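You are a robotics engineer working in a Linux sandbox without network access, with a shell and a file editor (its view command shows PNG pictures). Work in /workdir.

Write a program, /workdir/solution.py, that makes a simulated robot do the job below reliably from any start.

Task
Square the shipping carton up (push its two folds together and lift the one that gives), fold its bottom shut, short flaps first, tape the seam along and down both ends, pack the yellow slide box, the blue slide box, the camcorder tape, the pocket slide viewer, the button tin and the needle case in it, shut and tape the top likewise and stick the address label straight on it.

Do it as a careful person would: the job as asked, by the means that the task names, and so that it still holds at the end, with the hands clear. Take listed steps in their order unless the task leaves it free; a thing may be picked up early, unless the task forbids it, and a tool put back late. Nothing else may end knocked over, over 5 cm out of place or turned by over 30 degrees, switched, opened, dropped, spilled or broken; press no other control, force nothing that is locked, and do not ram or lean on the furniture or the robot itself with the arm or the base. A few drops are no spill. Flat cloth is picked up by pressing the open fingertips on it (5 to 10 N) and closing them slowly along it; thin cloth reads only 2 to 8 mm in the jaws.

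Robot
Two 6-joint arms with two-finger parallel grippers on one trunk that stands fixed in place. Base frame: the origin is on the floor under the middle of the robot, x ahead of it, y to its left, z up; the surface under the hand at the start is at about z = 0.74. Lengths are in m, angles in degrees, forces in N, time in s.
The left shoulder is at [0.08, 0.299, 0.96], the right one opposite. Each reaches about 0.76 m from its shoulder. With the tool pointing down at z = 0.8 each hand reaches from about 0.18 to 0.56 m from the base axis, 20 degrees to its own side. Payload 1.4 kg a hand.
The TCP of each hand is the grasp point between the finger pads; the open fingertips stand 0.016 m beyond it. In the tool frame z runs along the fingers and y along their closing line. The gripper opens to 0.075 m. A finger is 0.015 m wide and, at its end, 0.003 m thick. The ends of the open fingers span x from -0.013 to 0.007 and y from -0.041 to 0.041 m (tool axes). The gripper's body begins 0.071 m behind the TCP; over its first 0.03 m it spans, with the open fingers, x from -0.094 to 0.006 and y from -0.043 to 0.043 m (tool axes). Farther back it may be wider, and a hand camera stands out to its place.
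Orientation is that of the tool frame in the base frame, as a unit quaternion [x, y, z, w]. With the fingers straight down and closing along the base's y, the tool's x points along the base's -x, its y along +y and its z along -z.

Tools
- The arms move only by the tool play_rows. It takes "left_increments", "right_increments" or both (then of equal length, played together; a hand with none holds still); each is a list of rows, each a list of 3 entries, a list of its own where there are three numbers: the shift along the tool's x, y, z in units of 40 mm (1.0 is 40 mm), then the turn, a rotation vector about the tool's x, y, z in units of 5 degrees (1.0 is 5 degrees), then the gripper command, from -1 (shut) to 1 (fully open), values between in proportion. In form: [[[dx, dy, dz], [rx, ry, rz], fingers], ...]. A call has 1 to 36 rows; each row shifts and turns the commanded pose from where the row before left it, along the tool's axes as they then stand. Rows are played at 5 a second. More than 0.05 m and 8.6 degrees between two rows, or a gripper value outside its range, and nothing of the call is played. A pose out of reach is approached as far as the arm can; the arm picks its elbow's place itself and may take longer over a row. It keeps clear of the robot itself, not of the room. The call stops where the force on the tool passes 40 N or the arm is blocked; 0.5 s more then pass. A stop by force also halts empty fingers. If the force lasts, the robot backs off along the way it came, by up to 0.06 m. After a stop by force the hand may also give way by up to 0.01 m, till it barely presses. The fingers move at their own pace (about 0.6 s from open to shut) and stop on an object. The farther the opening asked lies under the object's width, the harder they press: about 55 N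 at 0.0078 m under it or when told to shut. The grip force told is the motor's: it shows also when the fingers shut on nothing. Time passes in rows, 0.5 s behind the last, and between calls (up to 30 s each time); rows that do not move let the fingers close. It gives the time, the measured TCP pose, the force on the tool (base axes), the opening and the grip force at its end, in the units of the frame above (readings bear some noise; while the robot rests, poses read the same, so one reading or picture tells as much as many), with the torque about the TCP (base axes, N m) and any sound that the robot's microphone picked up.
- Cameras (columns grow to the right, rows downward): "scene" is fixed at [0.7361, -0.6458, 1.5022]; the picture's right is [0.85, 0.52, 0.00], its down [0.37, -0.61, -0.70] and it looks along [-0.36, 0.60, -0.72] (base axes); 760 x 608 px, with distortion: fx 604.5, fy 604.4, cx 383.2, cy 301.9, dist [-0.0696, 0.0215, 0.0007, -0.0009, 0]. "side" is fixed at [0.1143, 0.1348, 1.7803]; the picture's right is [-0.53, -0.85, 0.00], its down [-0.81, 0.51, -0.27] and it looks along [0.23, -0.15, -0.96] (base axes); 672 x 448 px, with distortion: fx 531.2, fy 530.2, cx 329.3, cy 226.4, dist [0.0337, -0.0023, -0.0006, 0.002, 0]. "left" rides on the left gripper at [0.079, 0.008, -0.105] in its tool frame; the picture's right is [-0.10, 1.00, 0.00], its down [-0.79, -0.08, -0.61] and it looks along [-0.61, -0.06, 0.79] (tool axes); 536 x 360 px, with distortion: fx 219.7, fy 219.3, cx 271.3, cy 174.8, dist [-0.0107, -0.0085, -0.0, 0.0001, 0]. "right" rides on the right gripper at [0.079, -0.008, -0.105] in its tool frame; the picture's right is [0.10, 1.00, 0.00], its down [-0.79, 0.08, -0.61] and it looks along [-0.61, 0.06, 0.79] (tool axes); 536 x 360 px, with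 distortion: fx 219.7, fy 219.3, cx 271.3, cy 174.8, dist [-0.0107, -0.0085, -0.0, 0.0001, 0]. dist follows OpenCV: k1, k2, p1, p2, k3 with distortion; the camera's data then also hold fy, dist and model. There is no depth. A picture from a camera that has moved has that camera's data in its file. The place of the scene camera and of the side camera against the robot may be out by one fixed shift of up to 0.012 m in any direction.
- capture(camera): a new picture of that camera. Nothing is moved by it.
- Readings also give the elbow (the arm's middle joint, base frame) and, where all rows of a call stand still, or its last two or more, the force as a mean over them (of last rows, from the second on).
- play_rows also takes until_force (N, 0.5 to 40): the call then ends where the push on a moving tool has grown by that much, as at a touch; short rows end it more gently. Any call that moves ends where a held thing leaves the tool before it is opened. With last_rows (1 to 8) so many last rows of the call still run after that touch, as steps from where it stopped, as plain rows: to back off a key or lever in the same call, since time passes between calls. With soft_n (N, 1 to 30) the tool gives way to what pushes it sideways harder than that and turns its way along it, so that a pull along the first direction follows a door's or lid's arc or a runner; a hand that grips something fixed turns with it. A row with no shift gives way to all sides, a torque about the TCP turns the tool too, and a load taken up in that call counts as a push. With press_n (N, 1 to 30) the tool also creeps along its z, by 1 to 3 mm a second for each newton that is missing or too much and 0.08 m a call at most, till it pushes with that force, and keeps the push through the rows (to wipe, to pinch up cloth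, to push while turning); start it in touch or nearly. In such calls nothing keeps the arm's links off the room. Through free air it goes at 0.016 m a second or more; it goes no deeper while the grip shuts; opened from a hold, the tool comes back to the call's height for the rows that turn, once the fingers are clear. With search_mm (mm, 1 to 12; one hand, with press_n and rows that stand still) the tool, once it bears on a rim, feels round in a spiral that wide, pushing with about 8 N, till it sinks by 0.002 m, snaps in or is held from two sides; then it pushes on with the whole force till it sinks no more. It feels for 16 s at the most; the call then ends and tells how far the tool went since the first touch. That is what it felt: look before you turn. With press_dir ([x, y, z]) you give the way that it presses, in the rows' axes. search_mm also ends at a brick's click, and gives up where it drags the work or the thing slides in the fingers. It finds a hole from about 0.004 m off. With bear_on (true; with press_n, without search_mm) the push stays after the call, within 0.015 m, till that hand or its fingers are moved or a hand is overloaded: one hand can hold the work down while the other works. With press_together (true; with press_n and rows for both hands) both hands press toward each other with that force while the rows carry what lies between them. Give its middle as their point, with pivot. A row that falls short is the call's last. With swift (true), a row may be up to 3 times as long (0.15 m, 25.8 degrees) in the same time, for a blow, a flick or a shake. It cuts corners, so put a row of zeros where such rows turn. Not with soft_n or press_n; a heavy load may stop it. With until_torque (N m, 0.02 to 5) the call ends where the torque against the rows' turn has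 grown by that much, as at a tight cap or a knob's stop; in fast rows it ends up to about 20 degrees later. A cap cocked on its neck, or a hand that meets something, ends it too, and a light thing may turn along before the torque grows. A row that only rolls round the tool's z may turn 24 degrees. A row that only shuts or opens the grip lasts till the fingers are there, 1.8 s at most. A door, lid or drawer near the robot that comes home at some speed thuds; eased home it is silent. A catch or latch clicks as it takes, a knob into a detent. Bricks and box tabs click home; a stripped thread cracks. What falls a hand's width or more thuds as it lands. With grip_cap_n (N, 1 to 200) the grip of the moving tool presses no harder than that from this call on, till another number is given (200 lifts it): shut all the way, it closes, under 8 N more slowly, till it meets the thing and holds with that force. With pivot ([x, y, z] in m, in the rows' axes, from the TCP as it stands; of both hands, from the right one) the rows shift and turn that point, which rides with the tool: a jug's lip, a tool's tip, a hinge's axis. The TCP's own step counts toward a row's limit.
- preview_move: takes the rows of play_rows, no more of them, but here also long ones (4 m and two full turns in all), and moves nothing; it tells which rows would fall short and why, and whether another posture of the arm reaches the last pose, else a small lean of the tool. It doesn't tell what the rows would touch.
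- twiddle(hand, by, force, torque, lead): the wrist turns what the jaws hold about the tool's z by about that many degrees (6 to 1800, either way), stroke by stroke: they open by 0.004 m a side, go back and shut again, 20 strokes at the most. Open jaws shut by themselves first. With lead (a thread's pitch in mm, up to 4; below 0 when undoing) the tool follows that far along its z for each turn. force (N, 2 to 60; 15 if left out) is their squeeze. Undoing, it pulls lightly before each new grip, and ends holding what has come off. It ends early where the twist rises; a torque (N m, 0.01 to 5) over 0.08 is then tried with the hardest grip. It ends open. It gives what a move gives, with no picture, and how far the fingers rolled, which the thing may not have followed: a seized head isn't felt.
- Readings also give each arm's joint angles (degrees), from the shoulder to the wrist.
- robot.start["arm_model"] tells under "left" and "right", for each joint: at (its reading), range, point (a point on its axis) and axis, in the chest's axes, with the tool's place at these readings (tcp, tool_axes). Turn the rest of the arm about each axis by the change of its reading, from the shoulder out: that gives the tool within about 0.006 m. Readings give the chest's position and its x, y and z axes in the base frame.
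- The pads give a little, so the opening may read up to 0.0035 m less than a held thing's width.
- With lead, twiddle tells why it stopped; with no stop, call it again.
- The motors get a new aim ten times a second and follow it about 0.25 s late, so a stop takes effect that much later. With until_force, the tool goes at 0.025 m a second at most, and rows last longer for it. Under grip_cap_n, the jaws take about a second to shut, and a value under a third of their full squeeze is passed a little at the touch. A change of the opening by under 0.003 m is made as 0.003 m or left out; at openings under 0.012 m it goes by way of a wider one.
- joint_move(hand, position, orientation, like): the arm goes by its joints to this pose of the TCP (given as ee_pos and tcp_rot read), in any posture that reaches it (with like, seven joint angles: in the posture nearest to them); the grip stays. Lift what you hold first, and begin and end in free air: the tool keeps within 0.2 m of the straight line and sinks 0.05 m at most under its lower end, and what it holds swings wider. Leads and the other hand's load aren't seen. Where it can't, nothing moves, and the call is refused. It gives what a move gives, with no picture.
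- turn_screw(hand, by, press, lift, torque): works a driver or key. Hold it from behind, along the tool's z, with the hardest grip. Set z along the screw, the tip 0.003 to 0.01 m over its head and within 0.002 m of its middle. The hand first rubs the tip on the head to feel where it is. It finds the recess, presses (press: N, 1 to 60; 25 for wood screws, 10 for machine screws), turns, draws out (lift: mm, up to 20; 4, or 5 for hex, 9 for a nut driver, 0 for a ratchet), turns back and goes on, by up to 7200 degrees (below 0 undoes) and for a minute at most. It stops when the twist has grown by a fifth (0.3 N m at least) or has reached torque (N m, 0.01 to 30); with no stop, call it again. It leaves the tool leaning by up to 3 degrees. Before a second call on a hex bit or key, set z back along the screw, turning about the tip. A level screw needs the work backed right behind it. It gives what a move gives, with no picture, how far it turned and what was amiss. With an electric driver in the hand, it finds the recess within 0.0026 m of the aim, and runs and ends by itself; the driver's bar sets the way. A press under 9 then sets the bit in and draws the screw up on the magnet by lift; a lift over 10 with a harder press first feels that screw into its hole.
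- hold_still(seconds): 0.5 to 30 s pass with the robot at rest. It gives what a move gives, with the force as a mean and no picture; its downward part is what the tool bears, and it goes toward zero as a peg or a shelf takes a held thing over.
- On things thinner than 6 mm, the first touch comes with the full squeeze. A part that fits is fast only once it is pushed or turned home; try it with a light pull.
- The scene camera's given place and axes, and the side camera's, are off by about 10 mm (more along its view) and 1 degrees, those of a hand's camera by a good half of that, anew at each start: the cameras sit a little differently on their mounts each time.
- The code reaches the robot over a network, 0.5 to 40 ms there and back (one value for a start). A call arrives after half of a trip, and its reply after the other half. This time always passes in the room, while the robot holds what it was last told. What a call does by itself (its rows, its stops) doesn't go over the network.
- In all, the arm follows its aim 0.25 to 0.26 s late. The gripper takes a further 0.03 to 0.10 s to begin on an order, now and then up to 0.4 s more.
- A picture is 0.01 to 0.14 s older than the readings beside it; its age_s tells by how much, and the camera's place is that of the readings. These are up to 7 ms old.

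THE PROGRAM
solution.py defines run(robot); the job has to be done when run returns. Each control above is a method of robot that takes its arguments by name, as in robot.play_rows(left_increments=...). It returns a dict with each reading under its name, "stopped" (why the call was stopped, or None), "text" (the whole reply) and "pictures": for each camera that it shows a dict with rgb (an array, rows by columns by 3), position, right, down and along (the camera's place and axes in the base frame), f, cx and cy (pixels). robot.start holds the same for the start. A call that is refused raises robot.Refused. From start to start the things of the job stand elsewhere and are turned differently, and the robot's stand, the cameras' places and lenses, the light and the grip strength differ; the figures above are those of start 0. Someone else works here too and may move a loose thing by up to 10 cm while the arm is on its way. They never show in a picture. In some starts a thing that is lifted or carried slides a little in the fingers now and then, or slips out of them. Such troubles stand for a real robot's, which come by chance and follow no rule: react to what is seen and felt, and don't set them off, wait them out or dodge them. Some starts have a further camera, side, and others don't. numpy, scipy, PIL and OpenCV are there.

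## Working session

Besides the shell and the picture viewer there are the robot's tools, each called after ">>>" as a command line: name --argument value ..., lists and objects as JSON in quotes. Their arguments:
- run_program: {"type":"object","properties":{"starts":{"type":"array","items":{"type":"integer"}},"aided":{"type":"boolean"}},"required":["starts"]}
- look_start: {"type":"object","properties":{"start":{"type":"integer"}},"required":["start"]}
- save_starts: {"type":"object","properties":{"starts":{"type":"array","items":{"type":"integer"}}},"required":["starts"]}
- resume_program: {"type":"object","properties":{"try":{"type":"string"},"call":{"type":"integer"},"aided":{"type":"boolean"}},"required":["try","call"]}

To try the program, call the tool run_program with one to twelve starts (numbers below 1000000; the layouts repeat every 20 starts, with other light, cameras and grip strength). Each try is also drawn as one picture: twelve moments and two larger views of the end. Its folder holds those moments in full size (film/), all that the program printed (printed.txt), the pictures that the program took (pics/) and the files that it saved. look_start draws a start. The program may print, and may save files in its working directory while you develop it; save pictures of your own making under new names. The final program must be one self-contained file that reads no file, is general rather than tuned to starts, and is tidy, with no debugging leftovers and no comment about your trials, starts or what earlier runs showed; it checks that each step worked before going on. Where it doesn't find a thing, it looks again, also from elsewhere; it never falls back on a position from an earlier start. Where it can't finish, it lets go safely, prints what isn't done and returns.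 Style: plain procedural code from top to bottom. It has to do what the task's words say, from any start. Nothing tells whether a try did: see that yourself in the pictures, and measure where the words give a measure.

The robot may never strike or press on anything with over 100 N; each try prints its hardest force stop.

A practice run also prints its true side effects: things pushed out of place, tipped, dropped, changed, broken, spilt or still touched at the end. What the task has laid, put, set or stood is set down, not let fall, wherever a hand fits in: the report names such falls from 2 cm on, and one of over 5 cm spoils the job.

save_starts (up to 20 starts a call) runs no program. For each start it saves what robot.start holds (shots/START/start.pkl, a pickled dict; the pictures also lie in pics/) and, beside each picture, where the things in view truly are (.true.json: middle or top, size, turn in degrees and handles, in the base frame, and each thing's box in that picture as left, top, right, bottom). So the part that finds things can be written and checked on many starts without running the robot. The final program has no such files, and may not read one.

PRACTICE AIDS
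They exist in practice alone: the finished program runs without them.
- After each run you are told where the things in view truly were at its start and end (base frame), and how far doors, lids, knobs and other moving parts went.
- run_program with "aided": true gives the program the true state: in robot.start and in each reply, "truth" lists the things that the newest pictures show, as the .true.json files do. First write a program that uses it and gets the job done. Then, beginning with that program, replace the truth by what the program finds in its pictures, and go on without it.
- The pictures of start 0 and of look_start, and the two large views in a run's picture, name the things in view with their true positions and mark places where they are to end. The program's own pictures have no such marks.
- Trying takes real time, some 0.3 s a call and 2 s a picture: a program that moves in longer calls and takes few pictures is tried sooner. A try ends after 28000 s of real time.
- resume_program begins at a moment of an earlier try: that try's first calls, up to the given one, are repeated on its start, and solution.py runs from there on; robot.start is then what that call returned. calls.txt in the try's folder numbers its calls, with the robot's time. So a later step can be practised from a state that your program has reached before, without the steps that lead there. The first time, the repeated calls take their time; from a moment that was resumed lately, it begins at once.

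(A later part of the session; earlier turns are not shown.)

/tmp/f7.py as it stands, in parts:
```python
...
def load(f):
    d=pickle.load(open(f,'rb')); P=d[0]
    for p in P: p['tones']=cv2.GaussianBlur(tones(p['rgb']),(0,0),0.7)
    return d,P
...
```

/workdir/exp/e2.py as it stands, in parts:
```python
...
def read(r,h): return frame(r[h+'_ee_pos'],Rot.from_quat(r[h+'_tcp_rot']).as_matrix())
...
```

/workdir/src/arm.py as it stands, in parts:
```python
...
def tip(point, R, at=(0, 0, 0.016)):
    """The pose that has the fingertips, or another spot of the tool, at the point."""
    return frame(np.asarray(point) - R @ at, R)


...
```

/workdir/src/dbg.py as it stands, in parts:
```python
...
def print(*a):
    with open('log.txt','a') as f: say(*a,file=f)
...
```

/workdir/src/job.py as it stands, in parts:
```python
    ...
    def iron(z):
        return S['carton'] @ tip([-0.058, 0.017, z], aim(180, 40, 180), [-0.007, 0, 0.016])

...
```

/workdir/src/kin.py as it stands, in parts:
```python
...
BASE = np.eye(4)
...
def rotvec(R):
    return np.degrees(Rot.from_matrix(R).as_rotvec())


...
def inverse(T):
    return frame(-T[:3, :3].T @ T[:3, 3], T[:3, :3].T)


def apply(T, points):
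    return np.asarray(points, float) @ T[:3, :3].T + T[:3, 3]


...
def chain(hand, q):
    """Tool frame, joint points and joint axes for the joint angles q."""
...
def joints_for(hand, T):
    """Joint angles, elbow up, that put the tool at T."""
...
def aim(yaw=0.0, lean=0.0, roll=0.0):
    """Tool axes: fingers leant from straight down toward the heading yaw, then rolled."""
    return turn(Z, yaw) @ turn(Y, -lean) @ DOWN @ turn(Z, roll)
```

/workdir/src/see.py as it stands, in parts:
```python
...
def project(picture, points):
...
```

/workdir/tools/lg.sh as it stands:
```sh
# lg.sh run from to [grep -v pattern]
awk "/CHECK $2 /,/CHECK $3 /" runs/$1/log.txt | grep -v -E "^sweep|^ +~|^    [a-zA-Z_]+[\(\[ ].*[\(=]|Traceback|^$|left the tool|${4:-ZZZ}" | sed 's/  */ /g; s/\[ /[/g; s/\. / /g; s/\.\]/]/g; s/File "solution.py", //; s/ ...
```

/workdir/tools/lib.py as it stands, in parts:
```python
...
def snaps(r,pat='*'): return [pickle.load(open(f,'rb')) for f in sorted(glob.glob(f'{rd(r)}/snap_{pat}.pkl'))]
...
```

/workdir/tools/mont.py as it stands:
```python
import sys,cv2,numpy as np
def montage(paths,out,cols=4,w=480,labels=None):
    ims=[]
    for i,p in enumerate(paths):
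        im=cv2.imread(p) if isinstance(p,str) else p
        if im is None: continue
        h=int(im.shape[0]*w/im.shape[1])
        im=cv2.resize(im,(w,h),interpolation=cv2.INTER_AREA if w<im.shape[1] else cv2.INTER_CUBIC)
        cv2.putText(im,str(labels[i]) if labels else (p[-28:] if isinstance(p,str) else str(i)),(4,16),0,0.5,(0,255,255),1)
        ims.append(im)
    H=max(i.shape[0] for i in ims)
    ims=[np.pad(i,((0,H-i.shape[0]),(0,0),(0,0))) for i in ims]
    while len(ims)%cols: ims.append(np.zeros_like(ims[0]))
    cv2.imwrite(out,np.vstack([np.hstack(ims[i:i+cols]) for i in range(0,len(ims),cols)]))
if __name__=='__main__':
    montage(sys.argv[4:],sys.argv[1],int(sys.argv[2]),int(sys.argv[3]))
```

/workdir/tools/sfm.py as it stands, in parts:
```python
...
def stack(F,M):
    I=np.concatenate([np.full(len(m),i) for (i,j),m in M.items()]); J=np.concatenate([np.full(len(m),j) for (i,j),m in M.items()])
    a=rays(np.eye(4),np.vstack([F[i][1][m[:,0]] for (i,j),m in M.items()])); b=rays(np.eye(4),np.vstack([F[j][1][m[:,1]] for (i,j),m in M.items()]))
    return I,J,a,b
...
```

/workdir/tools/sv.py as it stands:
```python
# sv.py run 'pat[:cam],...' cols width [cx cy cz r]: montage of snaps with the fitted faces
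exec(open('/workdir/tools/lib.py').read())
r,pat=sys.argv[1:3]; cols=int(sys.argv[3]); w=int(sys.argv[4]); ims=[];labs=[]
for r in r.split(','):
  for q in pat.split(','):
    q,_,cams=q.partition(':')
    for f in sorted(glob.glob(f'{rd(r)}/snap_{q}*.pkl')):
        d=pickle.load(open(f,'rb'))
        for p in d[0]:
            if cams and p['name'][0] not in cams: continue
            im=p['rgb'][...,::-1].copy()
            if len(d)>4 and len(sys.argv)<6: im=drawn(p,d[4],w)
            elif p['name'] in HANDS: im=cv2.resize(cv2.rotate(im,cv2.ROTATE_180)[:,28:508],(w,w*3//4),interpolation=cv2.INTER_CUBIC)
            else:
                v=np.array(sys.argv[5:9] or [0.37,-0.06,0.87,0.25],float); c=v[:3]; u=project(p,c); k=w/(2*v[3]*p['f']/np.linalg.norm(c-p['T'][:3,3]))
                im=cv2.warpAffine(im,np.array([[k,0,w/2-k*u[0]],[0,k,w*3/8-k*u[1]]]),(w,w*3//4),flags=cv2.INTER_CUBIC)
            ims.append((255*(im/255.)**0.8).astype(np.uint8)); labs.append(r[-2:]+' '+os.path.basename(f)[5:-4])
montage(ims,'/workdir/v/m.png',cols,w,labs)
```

```bash
cd /workdir && for s in 1006 903 104 617 205 720 802; do echo == $s; awk '/CHECK started0/,/CHECK upright/' runs/070_start$s/log.txt | grep -a -E "^[0-9]+ carton|CHECK|FAILED|TAPE" | sed 's/  */ /g; s/\[ /[/g; s/\. / /g; s/\.\]/]/g; s/0\.\([0-9]\)/.\1/g; s/ by .* th / th /; s/ vs truth.*tilt/ tilt/; s/\(tilt [0-9]*\).*/\1/; s/ wall.*//; s/TAPE.*/TAPE/; s/carton //; s/\[[0-9 -]*\] s/s/' | tr '\n' '|' ; echo; done
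```

```text
== 1006
CHECK started0 282 t 32.4|31 [.436 -.09 .873] -45.8 th 88 s.63 tilt 0|CHECK folded 316 t 361.6|35 [.426 -.092 .873] -45.2 th 88 s.69 tilt 0|39 [.425 -.091 .873] -44.7 th 88 s.50 tilt 0|CHECK gun0 343 t 391.5|CHECK taped0 394 t 44.0|44 [.442 -.09 .873] -37.3 th 88 s.46 tilt 0|45 TAPE|CHECK taped 413 t 469.1|46 [.442 -.09 .873] -37.4 th 87 s.49 tilt 0|50 [.403 -.063 .826] -83.3 th 90 s.53 tilt 0|51 [.402 -.062 .826] -82.9 th 90 s.53 tilt 0|53 [.323 -.066 .799] -57.4 th 91 s.59 tilt 0|CHECK upright 452 t 51.7|
== 903
CHECK started0 269 t 317.1|31 [.42 -.097 .873] -48.6 th 88 s.64 tilt 0|CHECK folded 302 t 358.3|35 [.404 -.104 .873] -49.8 th 87 s.71 tilt 0|39 [.401 -.111 .873] -49.8 th 89 s.56 tilt 0|CHECK gun0 331 t 391.4|CHECK taped0 383 t 441.8|44 [.413 -.106 .873] -45.1 th 88 s.55 tilt 0|45 TAPE|46 [.413 -.109 .873] -45.2 th 90 s.52 tilt 0|50 [.41 -.11 .873] -45.4 th 87 s.49 tilt 0|CHECK gun0 431 t 502.1|CHECK taped0 484 t 553.6|55 [.42 -.107 .873] -42.3 th 88 s.55 tilt 0|56 TAPE|57 [.42 -.108 .873] -42.3 th 89 s.52 tilt 0|61 [.419 -.114 .873] -42.5 th 90 s.50 tilt 0|CHECK gun0 534 t 616.7|CHECK taped0 585 t 666.0|66 [.421 -.109 .873] -41.9 th 87 s.57 tilt 0|67 TAPE|CHECK taped 605 t 697.1|68 [.422 -.109 .873] -42.0 th 88 s.55 tilt 0|72 [.402 -.065 .826] -85.0 th 90 s.55 tilt 0|73 [.4 -.066 .826] -84.7 th 91 s.61 tilt 0|75 [.327 -.069 .799] -57.7 th 91 s.67 tilt 0|CHECK upright 644 t 739.9|
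== 104
CHECK started0 270 t 322.8|31 [.444 -.082 .873] -48.4 th 93 s.62 tilt 0|CHECK folded 303 t 363.3|35 [.433 -.083 .873] -47.7 th 90 s.67 tilt 0|39 [.43 -.084 .873] -47.9 th 90 s.54 tilt 0|CHECK gun0 331 t 395.1|CHECK taped0 380 t 443.7|44 [.445 -.087 .873] -42.9 th 91 s.48 tilt 0|45 TAPE|46 [.445 -.085 .873] -42.2 th 91 s.48 tilt 0|50 [.442 -.085 .873] -42.2 th 90 s.47 tilt 0|CHECK gun0 429 t 503.7|CHECK taped0 477 t 551.2|55 [.452 -.086 .873] -39.3 th 90 s.48 tilt 0|56 TAPE|57 [.452 -.085 .873] -39.4 th 90 s.49 tilt 0|61 [.451 -.086 .873] -39.1 th 90 s.49 tilt 0|CHECK gun0 525 t 611.9|CHECK taped0 576 t 661.7|66 [.462 -.087 .873] -36.0 th 90 s.49 tilt 0|67 TAPE|CHECK taped 597 t 693.0|FAILED the right arm cannot reach a pose on its way (joints [-6 78 -76 97 58 -60]) ['stand_on_bottom', 'turn_over', 'approach', 'travel', 'go', 'move']|
== 617
CHECK started0 252 t 302.8|29 [.444 -.094 .873] -46.6 th 92 s.61 tilt 0|CHECK folded 287 t 344.1|33 [.436 -.095 .873] -45.8 th 90 s.80 tilt 0|37 [.436 -.098 .873] -45.9 th 90 s.57 tilt 0|CHECK gun0 313 t 373.7|CHECK taped0 364 t 423.0|42 [.449 -.098 .873] -4.1 th 90 s.51 tilt 0|43 TAPE|44 [.452 -.098 .873] -39.3 th 91 s.45 tilt 0|48 [.448 -.095 .873] -39.7 th 89 s.53 tilt 0|CHECK gun0 416 t 485.7|CHECK taped0 469 t 536.0|53 [.455 -.099 .873] -37.6 th 90 s.52 tilt 0|54 TAPE|55 [.456 -.099 .873] -37.7 th 90 s.45 tilt 0|59 [.451 -.098 .873] -38.2 th 90 s.52 tilt 0|CHECK gun0 518 t 596.5|CHECK taped0 567 t 644.2|64 [.454 -.099 .873] -37.4 th 89 s.52 tilt 0|65 TAPE|CHECK taped 588 t 675.6|FAILED the right arm cannot reach a pose on its way (joints [-8 77 -76 98 57 -60]) ['stand_on_bottom', 'turn_over', 'approach', 'travel', 'go', 'move']|
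== 205
CHECK started0 278 t 327.4|31 [.442 -.077 .873] -47.0 th 89 s.59 tilt 0|CHECK folded 313 t 37.0|35 [.438 -.078 .873] -45.7 th 89 s.63 tilt 0|39 [.429 -.077 .873] -47.3 th 92 s.67 tilt 0|CHECK gun0 343 t 403.1|CHECK taped0 399 t 456.9|44 [.449 -.082 .873] -4.7 th 89 s.53 tilt 0|45 TAPE|46 [.448 -.081 .873] -39.7 th 89 s.47 tilt 0|50 [.448 -.086 .873] -4.4 th 90 s.50 tilt 0|CHECK gun0 448 t 516.5|CHECK taped0 501 t 567.7|55 [.462 -.08 .873] -34.5 th 89 s.51 tilt 0|56 TAPE|57 [.461 -.08 .873] -34.5 th 89 s.45 tilt 0|61 [.463 -.082 .873] -34.1 th 90 s.53 tilt 0|CHECK gun0 551 t 629.6|CHECK taped0 601 t 678.4|FAILED the right arm cannot reach a pose on its way (joints [-9 63 -76 20 65 9]) ['tape_seam', 'lay_tape', 'go', 'move']|
== 720
CHECK started0 333 t 361.4|36 [.439 -.096 .873] -45.0 th 88 s.57 tilt 0|CHECK folded 367 t 402.6|40 [.427 -.1 .873] -45.2 th 87 s.67 tilt 0|44 [.426 -.101 .873] -45.7 th 88 s.60 tilt 0|CHECK gun0 394 t 432.2|CHECK taped0 446 t 481.0|49 [.461 -.104 .873] -31.4 th 88 s.42 tilt 0|50 TAPE|51 [.461 -.098 .873] -28.3 th 91 s.46 tilt 0|FAILED the right arm cannot reach a pose on its way (joints [-7 68 -76 26 70 -1]) ['tape_seam', 'lay_tape', 'swing', 'move']|
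== 802
CHECK started0 275 t 317.7|32 [.431 -.102 .873] -5.3 th 90 s.59 tilt 0|CHECK folded 309 t 358.3|36 [.416 -.106 .873] -5.8 th 90 s.69 tilt 0|40 [.415 -.109 .873] -5.4 th 87 s.53 tilt 0|CHECK gun0 337 t 389.7|CHECK taped0 391 t 441.1|45 [.426 -.107 .873] -45.4 th 90 s.51 tilt 0|46 TAPE|47 [.426 -.107 .873] -45.5 th 89 s.48 tilt 0|51 [.425 -.107 .873] -45.5 th 90 s.47 tilt 0|CHECK gun0 434 t 496.2|CHECK taped0 488 t 547.1|56 [.428 -.108 .873] -45.3 th 89 s.52 tilt 0|57 TAPE|58 [.427 -.107 .873] -45.1 th 90 s.49 tilt 0|62 [.426 -.109 .873] -45.1 th 90 s.47 tilt 0|CHECK gun0 534 t 605.5|CHECK taped0 585 t 654.1|67 [.436 -.108 .873] -4.9 th 89 s.52 tilt 0|68 TAPE|CHECK taped 606 t 685.4|69 [.437 -.108 .873] -4.5 th 89 s.50 tilt 0|73 [.394 -.06 .826] -83.2 th 90 s.53 tilt 0|74 [.393 -.06 .826] -82.8 th 90 s.59 tilt 0|76 [.33 -.067 .799] -57.9 th 90 s.66 tilt 0|CHECK upright 644 t 726.9|
```

```bash
cd /workdir && sed -i 's/s\/0\\.\\(\[0-9\]\\)\/.\\1\/g/s\/\\b0\\.\\([0-9]\\)\/.\\1\/g/' tools/lg.sh; sh tools/lg.sh 070_start720 gun0 taped0;  sh tools/lg.sh 070_start1006 gun0 taped0
```

```text
CHECK gun0 394 t 432.2 wall 733 |  [129 -1 -2] [-6.7 -.4 -.6] |  rip |  [125 -0 8] [-6.8 -2.5 .2] |  [125 0 15] [-6.7 -2.4 -.2] |  rip |  [124 -1 36] [-6.8 -1.8 -.1] |  [124 -1 39] [-6.7 -1.7 .3] |  [123 1 54] [-2 -1.2 -.8] |  [124 6 69] [-.1 -1.6 -2.3] |  [108 -1 65] [-.3 -1.4 -1.7] |  [100 1 65] [.2 -1.8 -1.6] |  rip |  [101 -2 65] [.3 -1 -9.3] |  [98 -0 65] [-.4 .1 -10 ] |  rip |  [84 3 65] [-.8 -.6 -9.8] |  [65 2 66] [-1 -1.3 -9.6] |  rip |  [51 0 66] [-1.1 -.6 -10.4] |  [39 -2 66] [-1.1 -.2 -10.4]
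45 cells [.385, -.145, .873] -43.0 90 bbf=90 fbf=90 lbf=90 lw=87 rbf=90 | l [.415 -.084 .921] e[1 2 -1] f[1 -1 -24] w74.4 r [.455 -.134 .939] e[-2 -1 4] f[-1 1 -10] w21.8
46 edge [.385, -.145, .873] -43.0 90 bbf=90 fbf=90 lbf=90 lw=87 | l [.415 -.013 .925] e[0 0 2] f[0 -1 -19] w0.0 r [.454 -.133 .939] e[-2 0 4] f[-1 1 -10] w21.8 |  rip |  [21 -2 67] [-.4 .8 -12.5] |  rip |  [6 -2 68] [-.2 -.8 -10.3] |  rip |  [-8 -1 68] [-1 -3.3 -7.3] |  [-23 -1 68] [-2.9 -6.7 -4.2] |  rip |  [-38 2 66] [-3.7 -6.5 -4.7] |  rip |  [-58 -0 66] [-1.7 -2.8 -7.5] |  rip |  [-70 -1 66] [-3.1 -4.1 -6.1] |  [-86 -1 66] [-3.3 -4.4 -6.1] |  rip |  [-102 -1 66] [-3.5 -4.6 -6.3] |  [-109 0 68] [-2.6 -4 -1.2] |  [-126 0 63] [-2.1 -3.8 2 ] |  [-136 3 57] [-1.6 -3.3 2.4] |  [-131 -5 34] [-.8 -2.1 2.2] |  rip |  [-130 -2 36] [4.4 1.1 .6] |  [-107 -12 37] [4.8 -1.5 1.8] |  [-107 -9 38] [7 1.6 -1.1] |  rip |  [-107 -10 34] [6.2 .9 -.5] |  [-106 -10 20] [6.1 .9 -.5] |  rip |  [-107 -10 10] [5.8 .8 -.1] |  [-107 -10 2] [5.8 .8 -.1]
47 wall2 [.439, -.153, .873] -26.0 90 bbf=90 fbf=90 lbf=90 lw=87 | l [.423 -.016 .924] e[8 -3 1] f[0 0 -19] w0.0 r [.348 -.035 .875] e[5 -19 0] f[5 -4 0] w21.8 |  [-105 -8 -2] [5.6 .3 -.3] |  snap |  [-106 -8 0] [5 -.7 0 ] |  [-109 -5 0] [5.2 -1.3 -.5]
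CHECK taped0 446 t 481.0 wall 841

CHECK gun0 343 t 391.5 wall 683 |  rip |  [130 1 -2] [-6.9 .8 -2.5] |  rip |  [125 1 12] [-6.5 -2.4 -.3] |  [125 1 15] [-6.5 -3.7 -.2] |  [125 1 28] [-6.4 -3.4 -.6] |  rip |  [125 0 42] [-6.5 -3.3 -1.4] |  [120 -1 55] [-1.6 -1.7 -2.9] |  [126 3 67] [-.1 -1.2 -2.4] |  [106 -3 61] [-.1 -1 -2.1] |  [99 -0 64] [.3 -1.6 -1.2] |  rip |  [101 -1 61] [.4 -.5 -9.4] |  [98 0 61] [-.2 .4 -10 ] |  rip |  [81 3 61] [-.6 -1.1 -8.7] |  [67 0 61] [-.9 -.8 -9.1] |  rip |  [49 -0 61] [-.6 -1.2 -8.8] |  [39 -2 61] [-.8 .1 -9.5]
40 cells [.38, -.148, .873] -45.0 90 bbf=90 fbf=90 lbf=90 lw=87 rbf=90 | l [.412 -.077 .919] e[-2 3 -3] f[1 -1 -24] w74.1 r [.455 -.124 .934] e[-2 -1 -1] f[0 1 -10] w21.7
41 edge [.381, -.147, .873] -45.0 90 bbf=90 fbf=90 lbf=90 lw=87 | l [.411 -.004 .925] e[-2 0 2] f[0 0 -19] w0.0 r [.454 -.123 .934] e[-3 0 -1] f[0 1 -10] w21.7 |  rip |  [15 -2 62] [-0 -1.8 -8.9] |  [5 -2 62] [-.1 -1.5 -8.1] |  rip |  [-8 1 62] [-.6 -2.8 -6.3] |  rip |  [-27 -1 62] [-1.1 -3 -5.8] |  rip |  [-40 0 61] [-1.5 -2.6 -6.3] |  rip |  [-59 -2 61] [-.9 -1 -7 ] |  [-71 0 61] [-1.8 -1.8 -6.1] |  rip |  [-88 1 61] [-1.5 -1.5 -6.5] |  [-103 0 61] [-1.9 -2.2 -6.3] |  [-111 -0 62] [-.8 -1.3 -1.1] |  [-125 4 64] [-.1 -1.1 .5] |  [-130 1 55] [-1 -2 1.4] |  [-130 -3 41] [-.2 -.6 .8] |  [-125 -4 40] [4.7 3.1 -.7] |  rip |  [-124 -0 35] [8.9 2.5 -1.3] |  [-114 -4 35] [6.4 .3 .2] |  [-113 -4 32] [6.9 1.3 -.7] |  rip |  [-114 -4 25] [6.6 1.3 -.5] |  [-113 -4 13] [6.6 1 -.7] |  rip |  [-114 -4 4] [6.9 1.5 -.9]
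42 wall2 [.403, -.153, .873] -38.0 90 bbf=90 fbf=90 lbf=90 lw=87 | l [.415 -.005 .924] e[2 -1 1] f[0 0 -19] w0.0 r [.344 -.017 .877] e[4 -10 2] f[6 -4 -1] w21.7 |  [-114 -3 0] [7.5 2.4 -2.8] |  snap |  [-113 -3 2] [6.8 1.5 -2.7] |  [-116 -1 3] [7.4 2.9 -4.3]
CHECK taped0 394 t 440.0 wall 790
```

```bash
cd /workdir && for s in 412 513; do echo == $s; sh tools/lg.sh 070_start$s stood ZZ | cut -c1-190; done
```

```text
== 412

CHECK stood 196 t 232.3 wall 325
15 carton [.342 .066 .873] -63.5 by [1 1 -1] -.2 th 87 [1 -0 1 -1] s0.67 vs truth [1 -3 -0] -.6 tilt 0 lw=85
take | l [.252 .078 .976] e[0 1 -2] f[0 0 -1] w2.6 r [.351 -.257 .853] e[0 1 -5] f[-3 -3 5] w49.8
16 carton [.341 -.05 .873] -61.6 by [1 5 1] .4 th 86 [1 -1 -1 -2] s0.63 vs truth [1 -3 -1] -.4 tilt 0 lw=85
right a2 r57 F2.5 | l [.251 -.045 .978] e[1 1 0] f[1 -2 -1] w2.6 r [.345 -.177 .974] e[0 -1 0] f[0 1 3] w0.0
17 right a26 r57 F5.5 [.274, -.087, .874] -61.0 90 lw=88 rbf=31 | l [.251 -.045 .978] e[1 1 0] f[2 -5 -1] w2.6 r [.335 -.154 .97 ] e[-1 3 -1] f[-2 3 2] w0.0
right a52 r55 F5.5 | l [.25 -.044 .977] e[0 2 -1] f[2 -4 -1] w2.6 r [.327 -.138 .954] e[-4 -1 -4] f[-1 3 -2] w0.0
right a78 r54 F5.5 | l [.252 -.044 .977] e[2 2 -1] f[1 -2 -1] w2.6 r [.323 -.127 .932] e[-11 -7 -5] f[1 2 -4] w0.0
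18 right a103 r55 F5.5 [.277, -.084, .873] -60.0 90 lw=87 rbf=98 | l [.253 -.043 .977] e[3 3 -1] f[0 0 -1] w2.6 r [.326 -.123 .908] e[-16 -11 -3] f[2 0 -5] w0.0
19 carton [.345 -.052 .873] -60.3 by [5 -2 -1] 1.3 th 87 [0 57 1 -3] s0.55 vs truth [2 -6 -1] -.1 tilt 0 lw=87 rbf=55
take | l [.25 -.044 .977] e[0 2 -1] f[0 0 1] w2.7 r [.315 -.167 .969] e[-3 -2 0] f[0 0 4] w3.0
left a6 r62 F2.5 | l [.269 .025 .979] e[4 -3 5] f[2 -3 -2] w0.0 r [.315 -.165 .969] e[-4 0 0] f[-1 2 2] w2.6
20 left a32 r61 F5.5 [.276, -.084, .874] -61.0 89 bbf=-3 fbf=-2 lbf=33 lw=84 rbf=55 | l [.279 .002 .97 ] e[3 -4 1] f[2 -4 -1] w0.0 r [.315 -.165 .969] e[-4 0 0] f[-2 4 2] w2.6
left a55 r59 F5.5 | l [.288 -.013 .954] e[0 -2 0] f[2 -3 -3] w0.0 r [.315 -.166 .969] e[-3 -1 0] f[-2 3 2] w2.6
left a73 r59 F5.5 | l [.294 -.021 .939] e[-3 -2 5] f[2 -4 -8] w0.0 r [.315 -.167 .969] e[-3 -2 0] f[-1 2 2] w2.6
21 left a102 r56 F5.5 [.276, -.087, .873] -61.0 90 fbf=-3 lbf=101 lw=88 rbf=55 | l [.298 -.019 .909] e[-3 0 -7] f[0 0 -4] w0.0 r [.316 -.167 .969] e[-3 -2 0] f[0 0 2] w2.6
22 carton [.346 -.051 .873] -61.2 by [1 0 -1] -.9 th 88 [60 56 -4 -1] s0.67 vs truth [3 -2 -0] -.4 tilt 0 fbf=-3 lbf=58 lw=88 rbf=55
take | l [.233 -.009 .972] e[-3 -2 -1] f[1 -2 -1] w2.9 r [.317 -.167 .969] e[-2 -2 0] f[0 0 4] w2.9
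CHECK shorts0 253 t 290.1 wall 452
23 carton [.344 -.055 .873] -61.4 by [-1 -4 -1] -.2 th 87 [57 55 -1 -3] s0.60 vs truth [1 -5 -0] -.1 tilt 0 lbf=57 lw=87 rbf=55
24 iron [.276, -.087, .873] -61.0 90 lbf=64 lw=87 rbf=74 | l [.234 -.009 .972] e[-1 -2 -1] f[1 -1 0] w2.6 r [.356 -.039 .947] e[-4 10 27] f[2 0 -11] w0.0
25 front46 [.3, -.083, .883] -66.0 95 fbf=9 lbf=67 lw=90 rbf=78 | l [.278 .002 .979] e[11 -5 22] f[-3 4 -5] w14.3 r [.385 -.031 .945] e[25 18 25] f[-4 -3 -9] w0.0
26 carton [.448 -.113 .873] -54.2 by [8 -18 1] -8.2 th 95 [87 87 37 0] s0.20 vs truth [29 10 -19] 3.5 tilt 32 fbf=9 lbf=68 lw=90 rbf=79
FAILED the carton is not as it should be ['fold_shut', 'start_long', 'find_carton', 'require']
27 failed [.361, -.155, .932] -58.0 121 fbf=9 lbf=68 lw=90 rbf=79 | l [.366 -.055 1.013] e[17 0 55] f[5 -14 -8] w2.7 r [.425 -.164 1.062] e[0 0 -5] f[0 0 0] w0.0
== 513

CHECK stood 227 t 268.9 wall 378
17 carton [.337 -.041 .873] -63.7 by [-5 -8 4] -2.2 th 80 [0 1 3 -1] s0.56 vs truth [-0 8 -0] -.5 tilt 0 lw=78
take | l [.249 -.03 .977] e[1 0 -1] f[0 1 1] w2.6 r [.381 -.273 .856] e[3 -2 -2] f[-2 -1 2] w49.8
18 carton [.34 -.058 .873] -61.9 by [0 7 -0] .1 th 78 [2 0 0 -4] s0.53 vs truth [4 11 -2] 1.3 tilt 1 lw=78
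right a4 r58 F2.5 | l [.252 -.053 .98 ] e[1 3 2] f[1 -2 -2] w2.6 r [.343 -.185 .975] e[-1 2 1] f[0 2 1] w0.0
19 right a29 r58 F5.5 [.271, -.105, .875] -62.0 91 lw=85 rbf=30 | l [.253 -.053 .98 ] e[3 4 2] f[1 -5 -1] w2.6 r [.337 -.161 .97 ] e[-1 3 0] f[-1 4 -1] w0.0
right a46 r58 F5.5 | l [.253 -.051 .978] e[2 5 0] f[1 -4 -1] w2.6 r [.332 -.148 .96 ] e[-5 -5 4] f[0 4 -6] w0.0
right a61 r58 F5.5 | l [.253 -.051 .978] e[2 5 0] f[1 -3 -1] w2.6 r [.329 -.139 .948] e[-12 -6 6] f[1 3 -8] w0.0
right a79 r54 F5.5 | l [.255 -.05 .978] e[5 6 0] f[0 -2 -1] w2.6 r [.329 -.135 .931] e[-16 -9 3] f[2 2 -8] w0.0
20 right a102 r54 F5.5 [.275, -.102, .874] -62.0 90 lw=87 rbf=98 | l [.255 -.051 .978] e[4 5 0] f[-1 0 -1] w2.6 r [.331 -.133 .91 ] e[-21 -9 0] f[3 0 -6] w0.0
21 carton [.344 -.059 .873] -61.2 by [4 -1 2] .7 th 85 [0 58 2 -2] s0.51 vs truth [4 9 -2] 1.5 tilt 1 lw=86 rbf=55
take | l [.252 -.053 .98 ] e[1 3 2] f[0 -1 0] w2.7 r [.312 -.172 .968] e[-3 0 -1] f[0 0 2] w2.9
left a6 r64 F2.5 | l [.269 .019 .981] e[4 -3 7] f[1 -3 -2] w0.0 r [.309 -.17 .965] e[-7 2 -4] f[0 2 0] w2.6
22 left a27 r62 F5.5 [.268, -.102, .874] -64.0 89 bbf=-3 fbf=-2 lbf=28 lw=84 rbf=55 | l [.278 -.001 .974] e[3 0 5] f[2 -6 -4] w0.0 r [.309 -.169 .965] e[-7 2 -3] f[-2 4 0] w2.6
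left a48 r59 F5.5 | l [.287 -.016 .96 ] e[2 0 2] f[2 -4 -5] w0.0 r [.309 -.169 .965] e[-6 2 -4] f[-1 3 0] w2.6
left a60 r59 F5.5 | l [.29 -.023 .95 ] e[-4 2 9] f[3 -6 -9] w0.0 r [.31 -.169 .965] e[-5 2 -4] f[-1 2 0] w2.6
left a75 r58 F5.5 | l [.295 -.027 .936] e[-2 0 7] f[2 -4 -10] w0.0 r [.309 -.17 .965] e[-6 1 -4] f[0 1 0] w2.6
23 left a103 r53 F5.5 [.27, -.104, .873] -64.0 90 fbf=-3 lbf=106 lw=87 rbf=55 | l [.294 -.024 .909] e[-7 3 -6] f[0 0 -5] w0.0 r [.31 -.171 .965] e[-6 1 -4] f[0 0 0] w2.6
24 carton [.341 -.06 .873] -62.4 by [-3 -1 1] -1.2 th 85 [59 59 -3 -1] s0.62 vs truth [3 10 -0] 1.5 tilt 0 fbf=-3 lbf=60 lw=86 rbf=55
take | l [.232 -.016 .975] e[0 -3 2] f[2 -5 -2] w2.7 r [.31 -.17 .965] e[-6 2 -4] f[0 0 2] w2.8
CHECK shorts0 291 t 333.8 wall 522
25 carton [.342 -.062 .873] -63.9 by [2 -2 -0] -1.5 th 88 [63 56 -1 -2] s0.54 vs truth [5 11 -0] .4 tilt 0 lbf=60 lw=86 rbf=55
26 iron [.267, -.105, .873] -64.0 90 bbf=-2 lbf=65 lw=86 rbf=74 | l [.231 -.016 .975] e[0 -3 2] f[2 -4 -2] w2.6 r [.355 -.046 .948] e[-4 10 28] f[1 0 -9] w0.0
27 front46 [.293, -.102, .887] -70.0 97 fbf=9 lbf=67 ltf=-2 lw=90 rbf=76 | l [.283 -.004 .986] e[15 -8 29] f[-4 4 -6] w12.1 r [.382 -.043 .948] e[23 14 28] f[-4 -2 -9] w0.0
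28 carton [.426 -.13 .873] -41.9 by [-14 -30 1] 4.1 th 87 [90 87 38 -0] s0.17 vs truth [15 13 -16] 13.6 tilt 33 fbf=9 lbf=68 lw=90 rbf=77
FAILED the carton is not as it should be ['fold_shut', 'start_long', 'find_carton', 'require']
29 failed [.361, -.183, .93] -56.0 123 fbf=9 lbf=68 lw=90 rbf=77 | l [.367 -.066 1.01 ] e[18 -6 53] f[2 -8 -6] w2.7 r [.425 -.169 1.063] e[0 2 -5] f[-1 0 0] w0.0
```

```bash
cd /workdir && for r in runs/069_* runs/070_*; do grep -a -A1 -E "^[0-9]+ iron" $r/log.txt | tr '\n' ' ' | sed 's/  */ /g; s/--/\n/g' | sed "s/^/$(basename $r) /; s/ l \[.* r \[/ r [/; s/iron \[[^]]*\]//"; echo; done | grep -v '^$' | cut -c1-170; python3 tools/sv.py 070_start412 '024,025' 3 536 0.34 -0.05 0.96 0.2; cp v/m.png v/a.png; python3 tools/sv.py 070_start513 '026,027' 3 536 0.34 -0.05 0.96 0.2; python3 -c "
import cv2,numpy as np
cv2.imwrite('v/m.png',np.vstack([cv2.imread('v/a.png'),cv2.imread('v/m.png')]))"
```

```text
069_start0 28  -58.0 90 bbf=-1 bw=92 lbf=88 ltf=1 lw=87 rbf=92 r [ 0.365 -0.051 0.924] e[2 3 4] f[ 0 -1 -4] w0.0 
069_start10 26  -63.0 90 bbf=-1 bw=91 lbf=88 ltf=1 lw=88 rbf=92 r [ 0.365 -0.057 0.925] e[4 1 5] f[ 0 -1 -2] w0.0 
069_start10  90  -67.0 90 bw=91 fbf=90 ftf=-1 lbf=89 ltf=84 lw=88 rtf=90 r [ 0.381 -0.068 0.853] e[3 1 7] f[ 0 -2 -3] w0.0 
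069_start13 27  -65.0 90 bbf=-1 bw=91 lbf=88 ltf=1 lw=88 rbf=91 r [ 0.363 -0.058 0.926] e[1 1 5] f[ 0 1 -5] w0.0 
069_start17 22  -64.0 90 bbf=-1 bw=92 lbf=84 lw=87 rbf=90 rw=87 r [ 0.358 -0.055 0.926] e[-1 5 6] f[ 0 1 -6] w0.0 
069_start4 24  -66.0 90 bbf=-1 bw=91 lbf=88 ltf=1 lw=88 rbf=91 r [ 0.365 -0.041 0.924] e[0 1 3] f[ 0 0 -3] w0.0 
069_start8 22  -64.0 90 bbf=-1 bw=90 lbf=80 ltf=1 lw=89 rbf=84 r [ 0.358 -0.08 0.932] e[ 1 2 11] f[ 0 2 -6] w0.0 
070_start1006 24  -63.0 90 bbf=-1 bw=92 lbf=90 ltf=1 lw=87 rbf=95 r [ 0.364 -0.059 0.922] e[ 1 -2 1] f[ 0 -1 -5] w0.0 
070_start1006  88  -65.0 90 lbf=89 ltf=90 lw=87 rtf=95 r [ 0.388 -0.065 0.847] e[4 1 1] f[ 0 -3 -2] w0.0 
070_start104 24  -67.0 90 bbf=-1 bw=92 lbf=77 lw=87 rbf=85 r [ 0.362 -0.044 0.931] e[-1 5 11] f[ 0 0 -6] w0.0 
070_start205 24  -63.0 90 bbf=-1 bw=90 lbf=88 lw=89 rbf=91 r [ 0.359 -0.037 0.925] e[1 3 5] f[ 0 0 -3] w0.0 
070_start412 24  -61.0 90 bbf=-1 bw=93 lbf=64 ltf=1 lw=87 rbf=74 r [ 0.356 -0.039 0.947] e[-4 10 27] f[ 2 0 -11] w0.0 
070_start513 26  -64.0 90 bbf=-2 bw=93 lbf=65 ltf=1 lw=86 rbf=74 r [ 0.355 -0.046 0.948] e[-4 10 28] f[ 1 0 -9] w0.0 
070_start617 22  -62.0 90 bbf=-1 bw=91 lbf=87 ltf=1 lw=89 rbf=91 r [ 0.367 -0.057 0.924] e[4 1 4] f[ 1 -1 -2] w0.0 
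070_start720 28  -60.0 90 bbf=-1 bw=91 lbf=88 ltf=1 lw=88 rbf=91 r [ 0.367 -0.052 0.926] e[5 2 5] f[ 1 0 -3] w0.0 
070_start802 25  -61.0 90 bbf=-1 bw=91 lbf=84 lw=89 rbf=88 r [ 0.36 -0.054 0.93 ] e[ 1 1 10] f[ 0 0 -4] w0.0 
070_start802  114  -65.0 90 bw=90 ftf=-1 lbf=89 ltf=85 lw=89 rtf=90 r [ 0.381 -0.064 0.854] e[0 3 7] f[ 0 0 -5] w0.0 
070_start903 24  -63.0 90 bbf=-1 bw=92 lbf=88 lw=87 rbf=92 r [ 0.363 -0.061 0.924] e[5 2 4] f[ 1 -1 -2] w0.0 
070_start903  110  -66.0 90 fbf=90 ftf=-1 lbf=89 ltf=89 lw=87 rtf=93 r [ 0.388 -0.069 0.85 ] e[6 1 3] f[ 1 -1 -2] w0.0 
```

View /workdir/v/m.png

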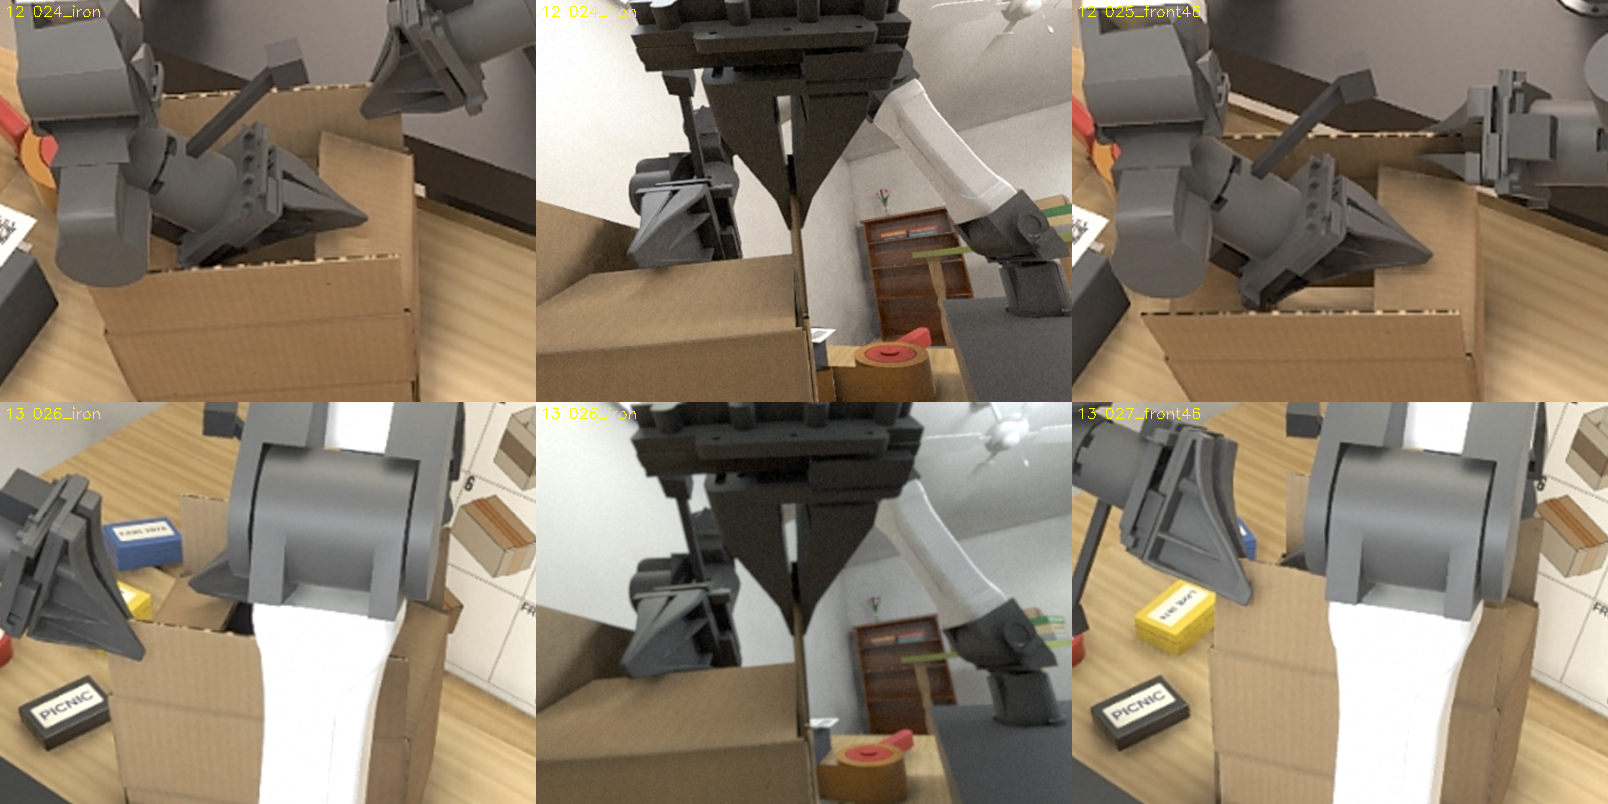

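```bash
cd /workdir && cat > /tmp/i1.py <<'E'
exec(open('/workdir/tools/lib.py').read())
for r in sorted(glob.glob('/workdir/runs/069_*')+glob.glob('/workdir/runs/070_*')):
    fs=sorted(glob.glob(r+'/snap_*iron.pkl'))
    for f in fs:
        n=int(os.path.basename(f)[5:8]); d=pickle.load(open(f,'rb')); c=pickle.load(open(glob.glob(r+'/snap_%03d_*'%(n-1))[0],'rb'))
        st,_=pickle.load(open(r+'/ck_shorts0.pkl','rb')); BASE[:]=st['base']
        C=c[5]['carton']; P=d[2]['right']; q=joints_for('right',P); T,Pj,A=chain('right',q); I=inverse(C)
        g=C@tip([-0.058, 0.017, 0.042], aim(180, 40, 180), [-0.007, 0, 0.016])
        f=lambda p:(apply(I,p)*1000).round().astype(int)
        print(r[-4:],'sk%3.0f'%c[5]['skew'],'tip',f(apply(P,[-0.007,0,0.016])),'J5',f(Pj[4]),'J4',f(Pj[3]),'ax5',(I[:3,:3]@A[4]).round(2),'q',q.round().astype(int),'rot',(I[:3,:3]@rotvec(P[:3,:3]@g[:3,:3].T)).round(0))
E
python3 /tmp/i1.py
```

```text
Traceback (most recent call last):
  File "/tmp/i1.py", line 6, in <module>
    st,_=pickle.load(open(r+'/ck_shorts0.pkl','rb')); BASE[:]=st['base']
                     ~~~~^^^^^^^^^^^^^^^^^^^^^^^^^^
FileNotFoundError: [Errno 2] No such file or directory: '/workdir/runs/069_start0/ck_shorts0.pkl'
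```

```bash
cd /workdir && sed -i "s/ck_shorts0/ck_stood/" /tmp/i1.py && python3 /tmp/i1.py
```

```text
art0 sk -1 tip [-59  20  47] J5 [ 88  22 161] J4 [ 87  26 235] ax5 [ 0.04  1.   -0.05] q [26 32  0 62 41 87] rot [-1.  1.  0.]
rt10 sk -1 tip [-56  21  47] J5 [ 90  23 162] J4 [ 89  28 236] ax5 [ 0.06  1.   -0.07] q [26 32  1 62 41 85] rot [-1.  0.  1.]
rt10 sk  1 tip [-58  20  50] J5 [ 91  23 162] J4 [ 90  27 236] ax5 [ 0.03  1.   -0.05] q [23 39  7 48 42 87] rot [-1.  1.  0.]
rt13 sk -1 tip [-58  18  47] J5 [ 87  19 163] J4 [ 87  21 237] ax5 [ 0.02  1.   -0.02] q [26 29  3 60 40 89] rot [-0. -0.  0.]
rt17 sk -2 tip [-63  19  49] J5 [ 84  18 162] J4 [ 84  18 236] ax5 [ 0.01  1.   -0.  ] q [26 28  6 57 41 89] rot [ 0.  1. -0.]
art4 sk -1 tip [-58  18  45] J5 [ 86  20 162] J4 [ 86  21 236] ax5 [ 0.01  1.   -0.02] q [28 32  1 59 40 89] rot [-1. -0.  0.]
art8 sk -1 tip [-59  19  53] J5 [ 86  17 169] J4 [ 87  22 243] ax5 [ 0.09  0.99 -0.07] q [23 26  6 62 40 83] rot [ 1. -0. -0.]
1006 sk -2 tip [-56  17  45] J5 [ 94  17 156] J4 [ 93  19 230] ax5 [ 0.03  1.   -0.02] q [25 29  5 57 42 88] rot [0. 2. 0.]
1006 sk  2 tip [-57  21  45] J5 [ 91  23 157] J4 [ 91  26 231] ax5 [ 0.03  1.   -0.04] q [23 40  6 47 41 88] rot [-1.  1. -0.]
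t104 sk -2 tip [-63  19  55] J5 [ 86  20 166] J4 [ 85  20 240] ax5 [-0.02  1.    0.  ] q [27 30  3 58 42 92] rot [-1.  2. -0.]
t205 sk -0 tip [-60  19  47] J5 [ 85  21 163] J4 [ 85  20 237] ax5 [-0.03  1.    0.02] q [29 30  3 57 41 93] rot [-1.  0. -0.]
t412 sk -3 tip [-69  19  74] J5 [ 86  17 178] J4 [ 85  18 252] ax5 [ 0.02  1.   -0.01] q [27 29  1 62 45 89] rot [-0.  5. -1.]
t513 sk -2 tip [-69  19  74] J5 [ 83  17 180] J4 [ 83  15 254] ax5 [-0.02  1.    0.03] q [27 26  4 59 44 92] rot [ 0.  3. -1.]
t617 sk  1 tip [-57  21  46] J5 [ 89  24 161] J4 [ 89  28 235] ax5 [ 0.04  1.   -0.05] q [26 31  1 61 40 86] rot [-1.  0.  1.]
t720 sk -1 tip [-57  21  48] J5 [ 89  25 163] J4 [ 89  28 236] ax5 [ 0.02  1.   -0.04] q [26 31  1 61 41 87] rot [-1.  0.  1.]
t802 sk  1 tip [-59  19  52] J5 [ 88  20 167] J4 [ 88  23 241] ax5 [ 0.02  1.   -0.03] q [26 29  3 61 41 89] rot [-1.  0. -0.]
t802 sk  0 tip [-61  19  50] J5 [ 87  20 163] J4 [ 87  23 237] ax5 [ 0.03  1.   -0.04] q [24 38  7 47 41 88] rot [-1.  1. -1.]
t903 sk -2 tip [-57  21  46] J5 [ 89  25 161] J4 [ 89  30 235] ax5 [ 0.04  1.   -0.06] q [25 30  2 62 41 86] rot [-1.  0.  1.]
t903 sk  3 tip [-57  22  46] J5 [ 90  26 161] J4 [ 90  31 234] ax5 [ 0.04  1.   -0.07] q [23 40  4 50 41 86] rot [-1.  0.  1.]
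```

```bash
cd /workdir && cat > /tmp/i2.py <<'E'
exec(open('/workdir/tools/lib.py').read())
ims=[]
for r,n in (('070_start412','023'),('070_start412','024'),('070_start412','025')):
    d=snaps(r,n+'*')[0]; p=d[0][0]; P=d[2]['right']
    eye=apply(inverse(P),p['T'][:3,3]); print(eye)
    y=0.02*np.sign(eye[1])
    z,x=np.meshgrid(np.arange(-0.13,0.04,0.0003),np.arange(0.03,-0.12,-0.0003))
    im=cv2.remap(p['rgb'],project(p,apply(P,np.stack([x,0*x+y,z],-1))).astype(np.float32),None,cv2.INTER_CUBIC)[...,::-1].copy()
    im=(255*(im/255.)**0.7).astype(np.uint8)
    for zz in np.arange(-0.12,0.04,0.02):
        for xx in np.arange(-0.1,0.03,0.02): cv2.circle(im,(int((zz+0.13)/0.0003),int((0.03-xx)/0.0003)),3 if abs(zz)+abs(xx)<1e-6 else 1,(255,255,0),-1)
    ims.append(im)
cv2.imwrite('v/m.png',np.hstack(ims))
E
python3 /tmp/i2.py
```

```text
[-0.355 -0.721 -0.633]
[ 0.571  0.567 -0.495]
[ 0.508  0.647 -0.438]
```

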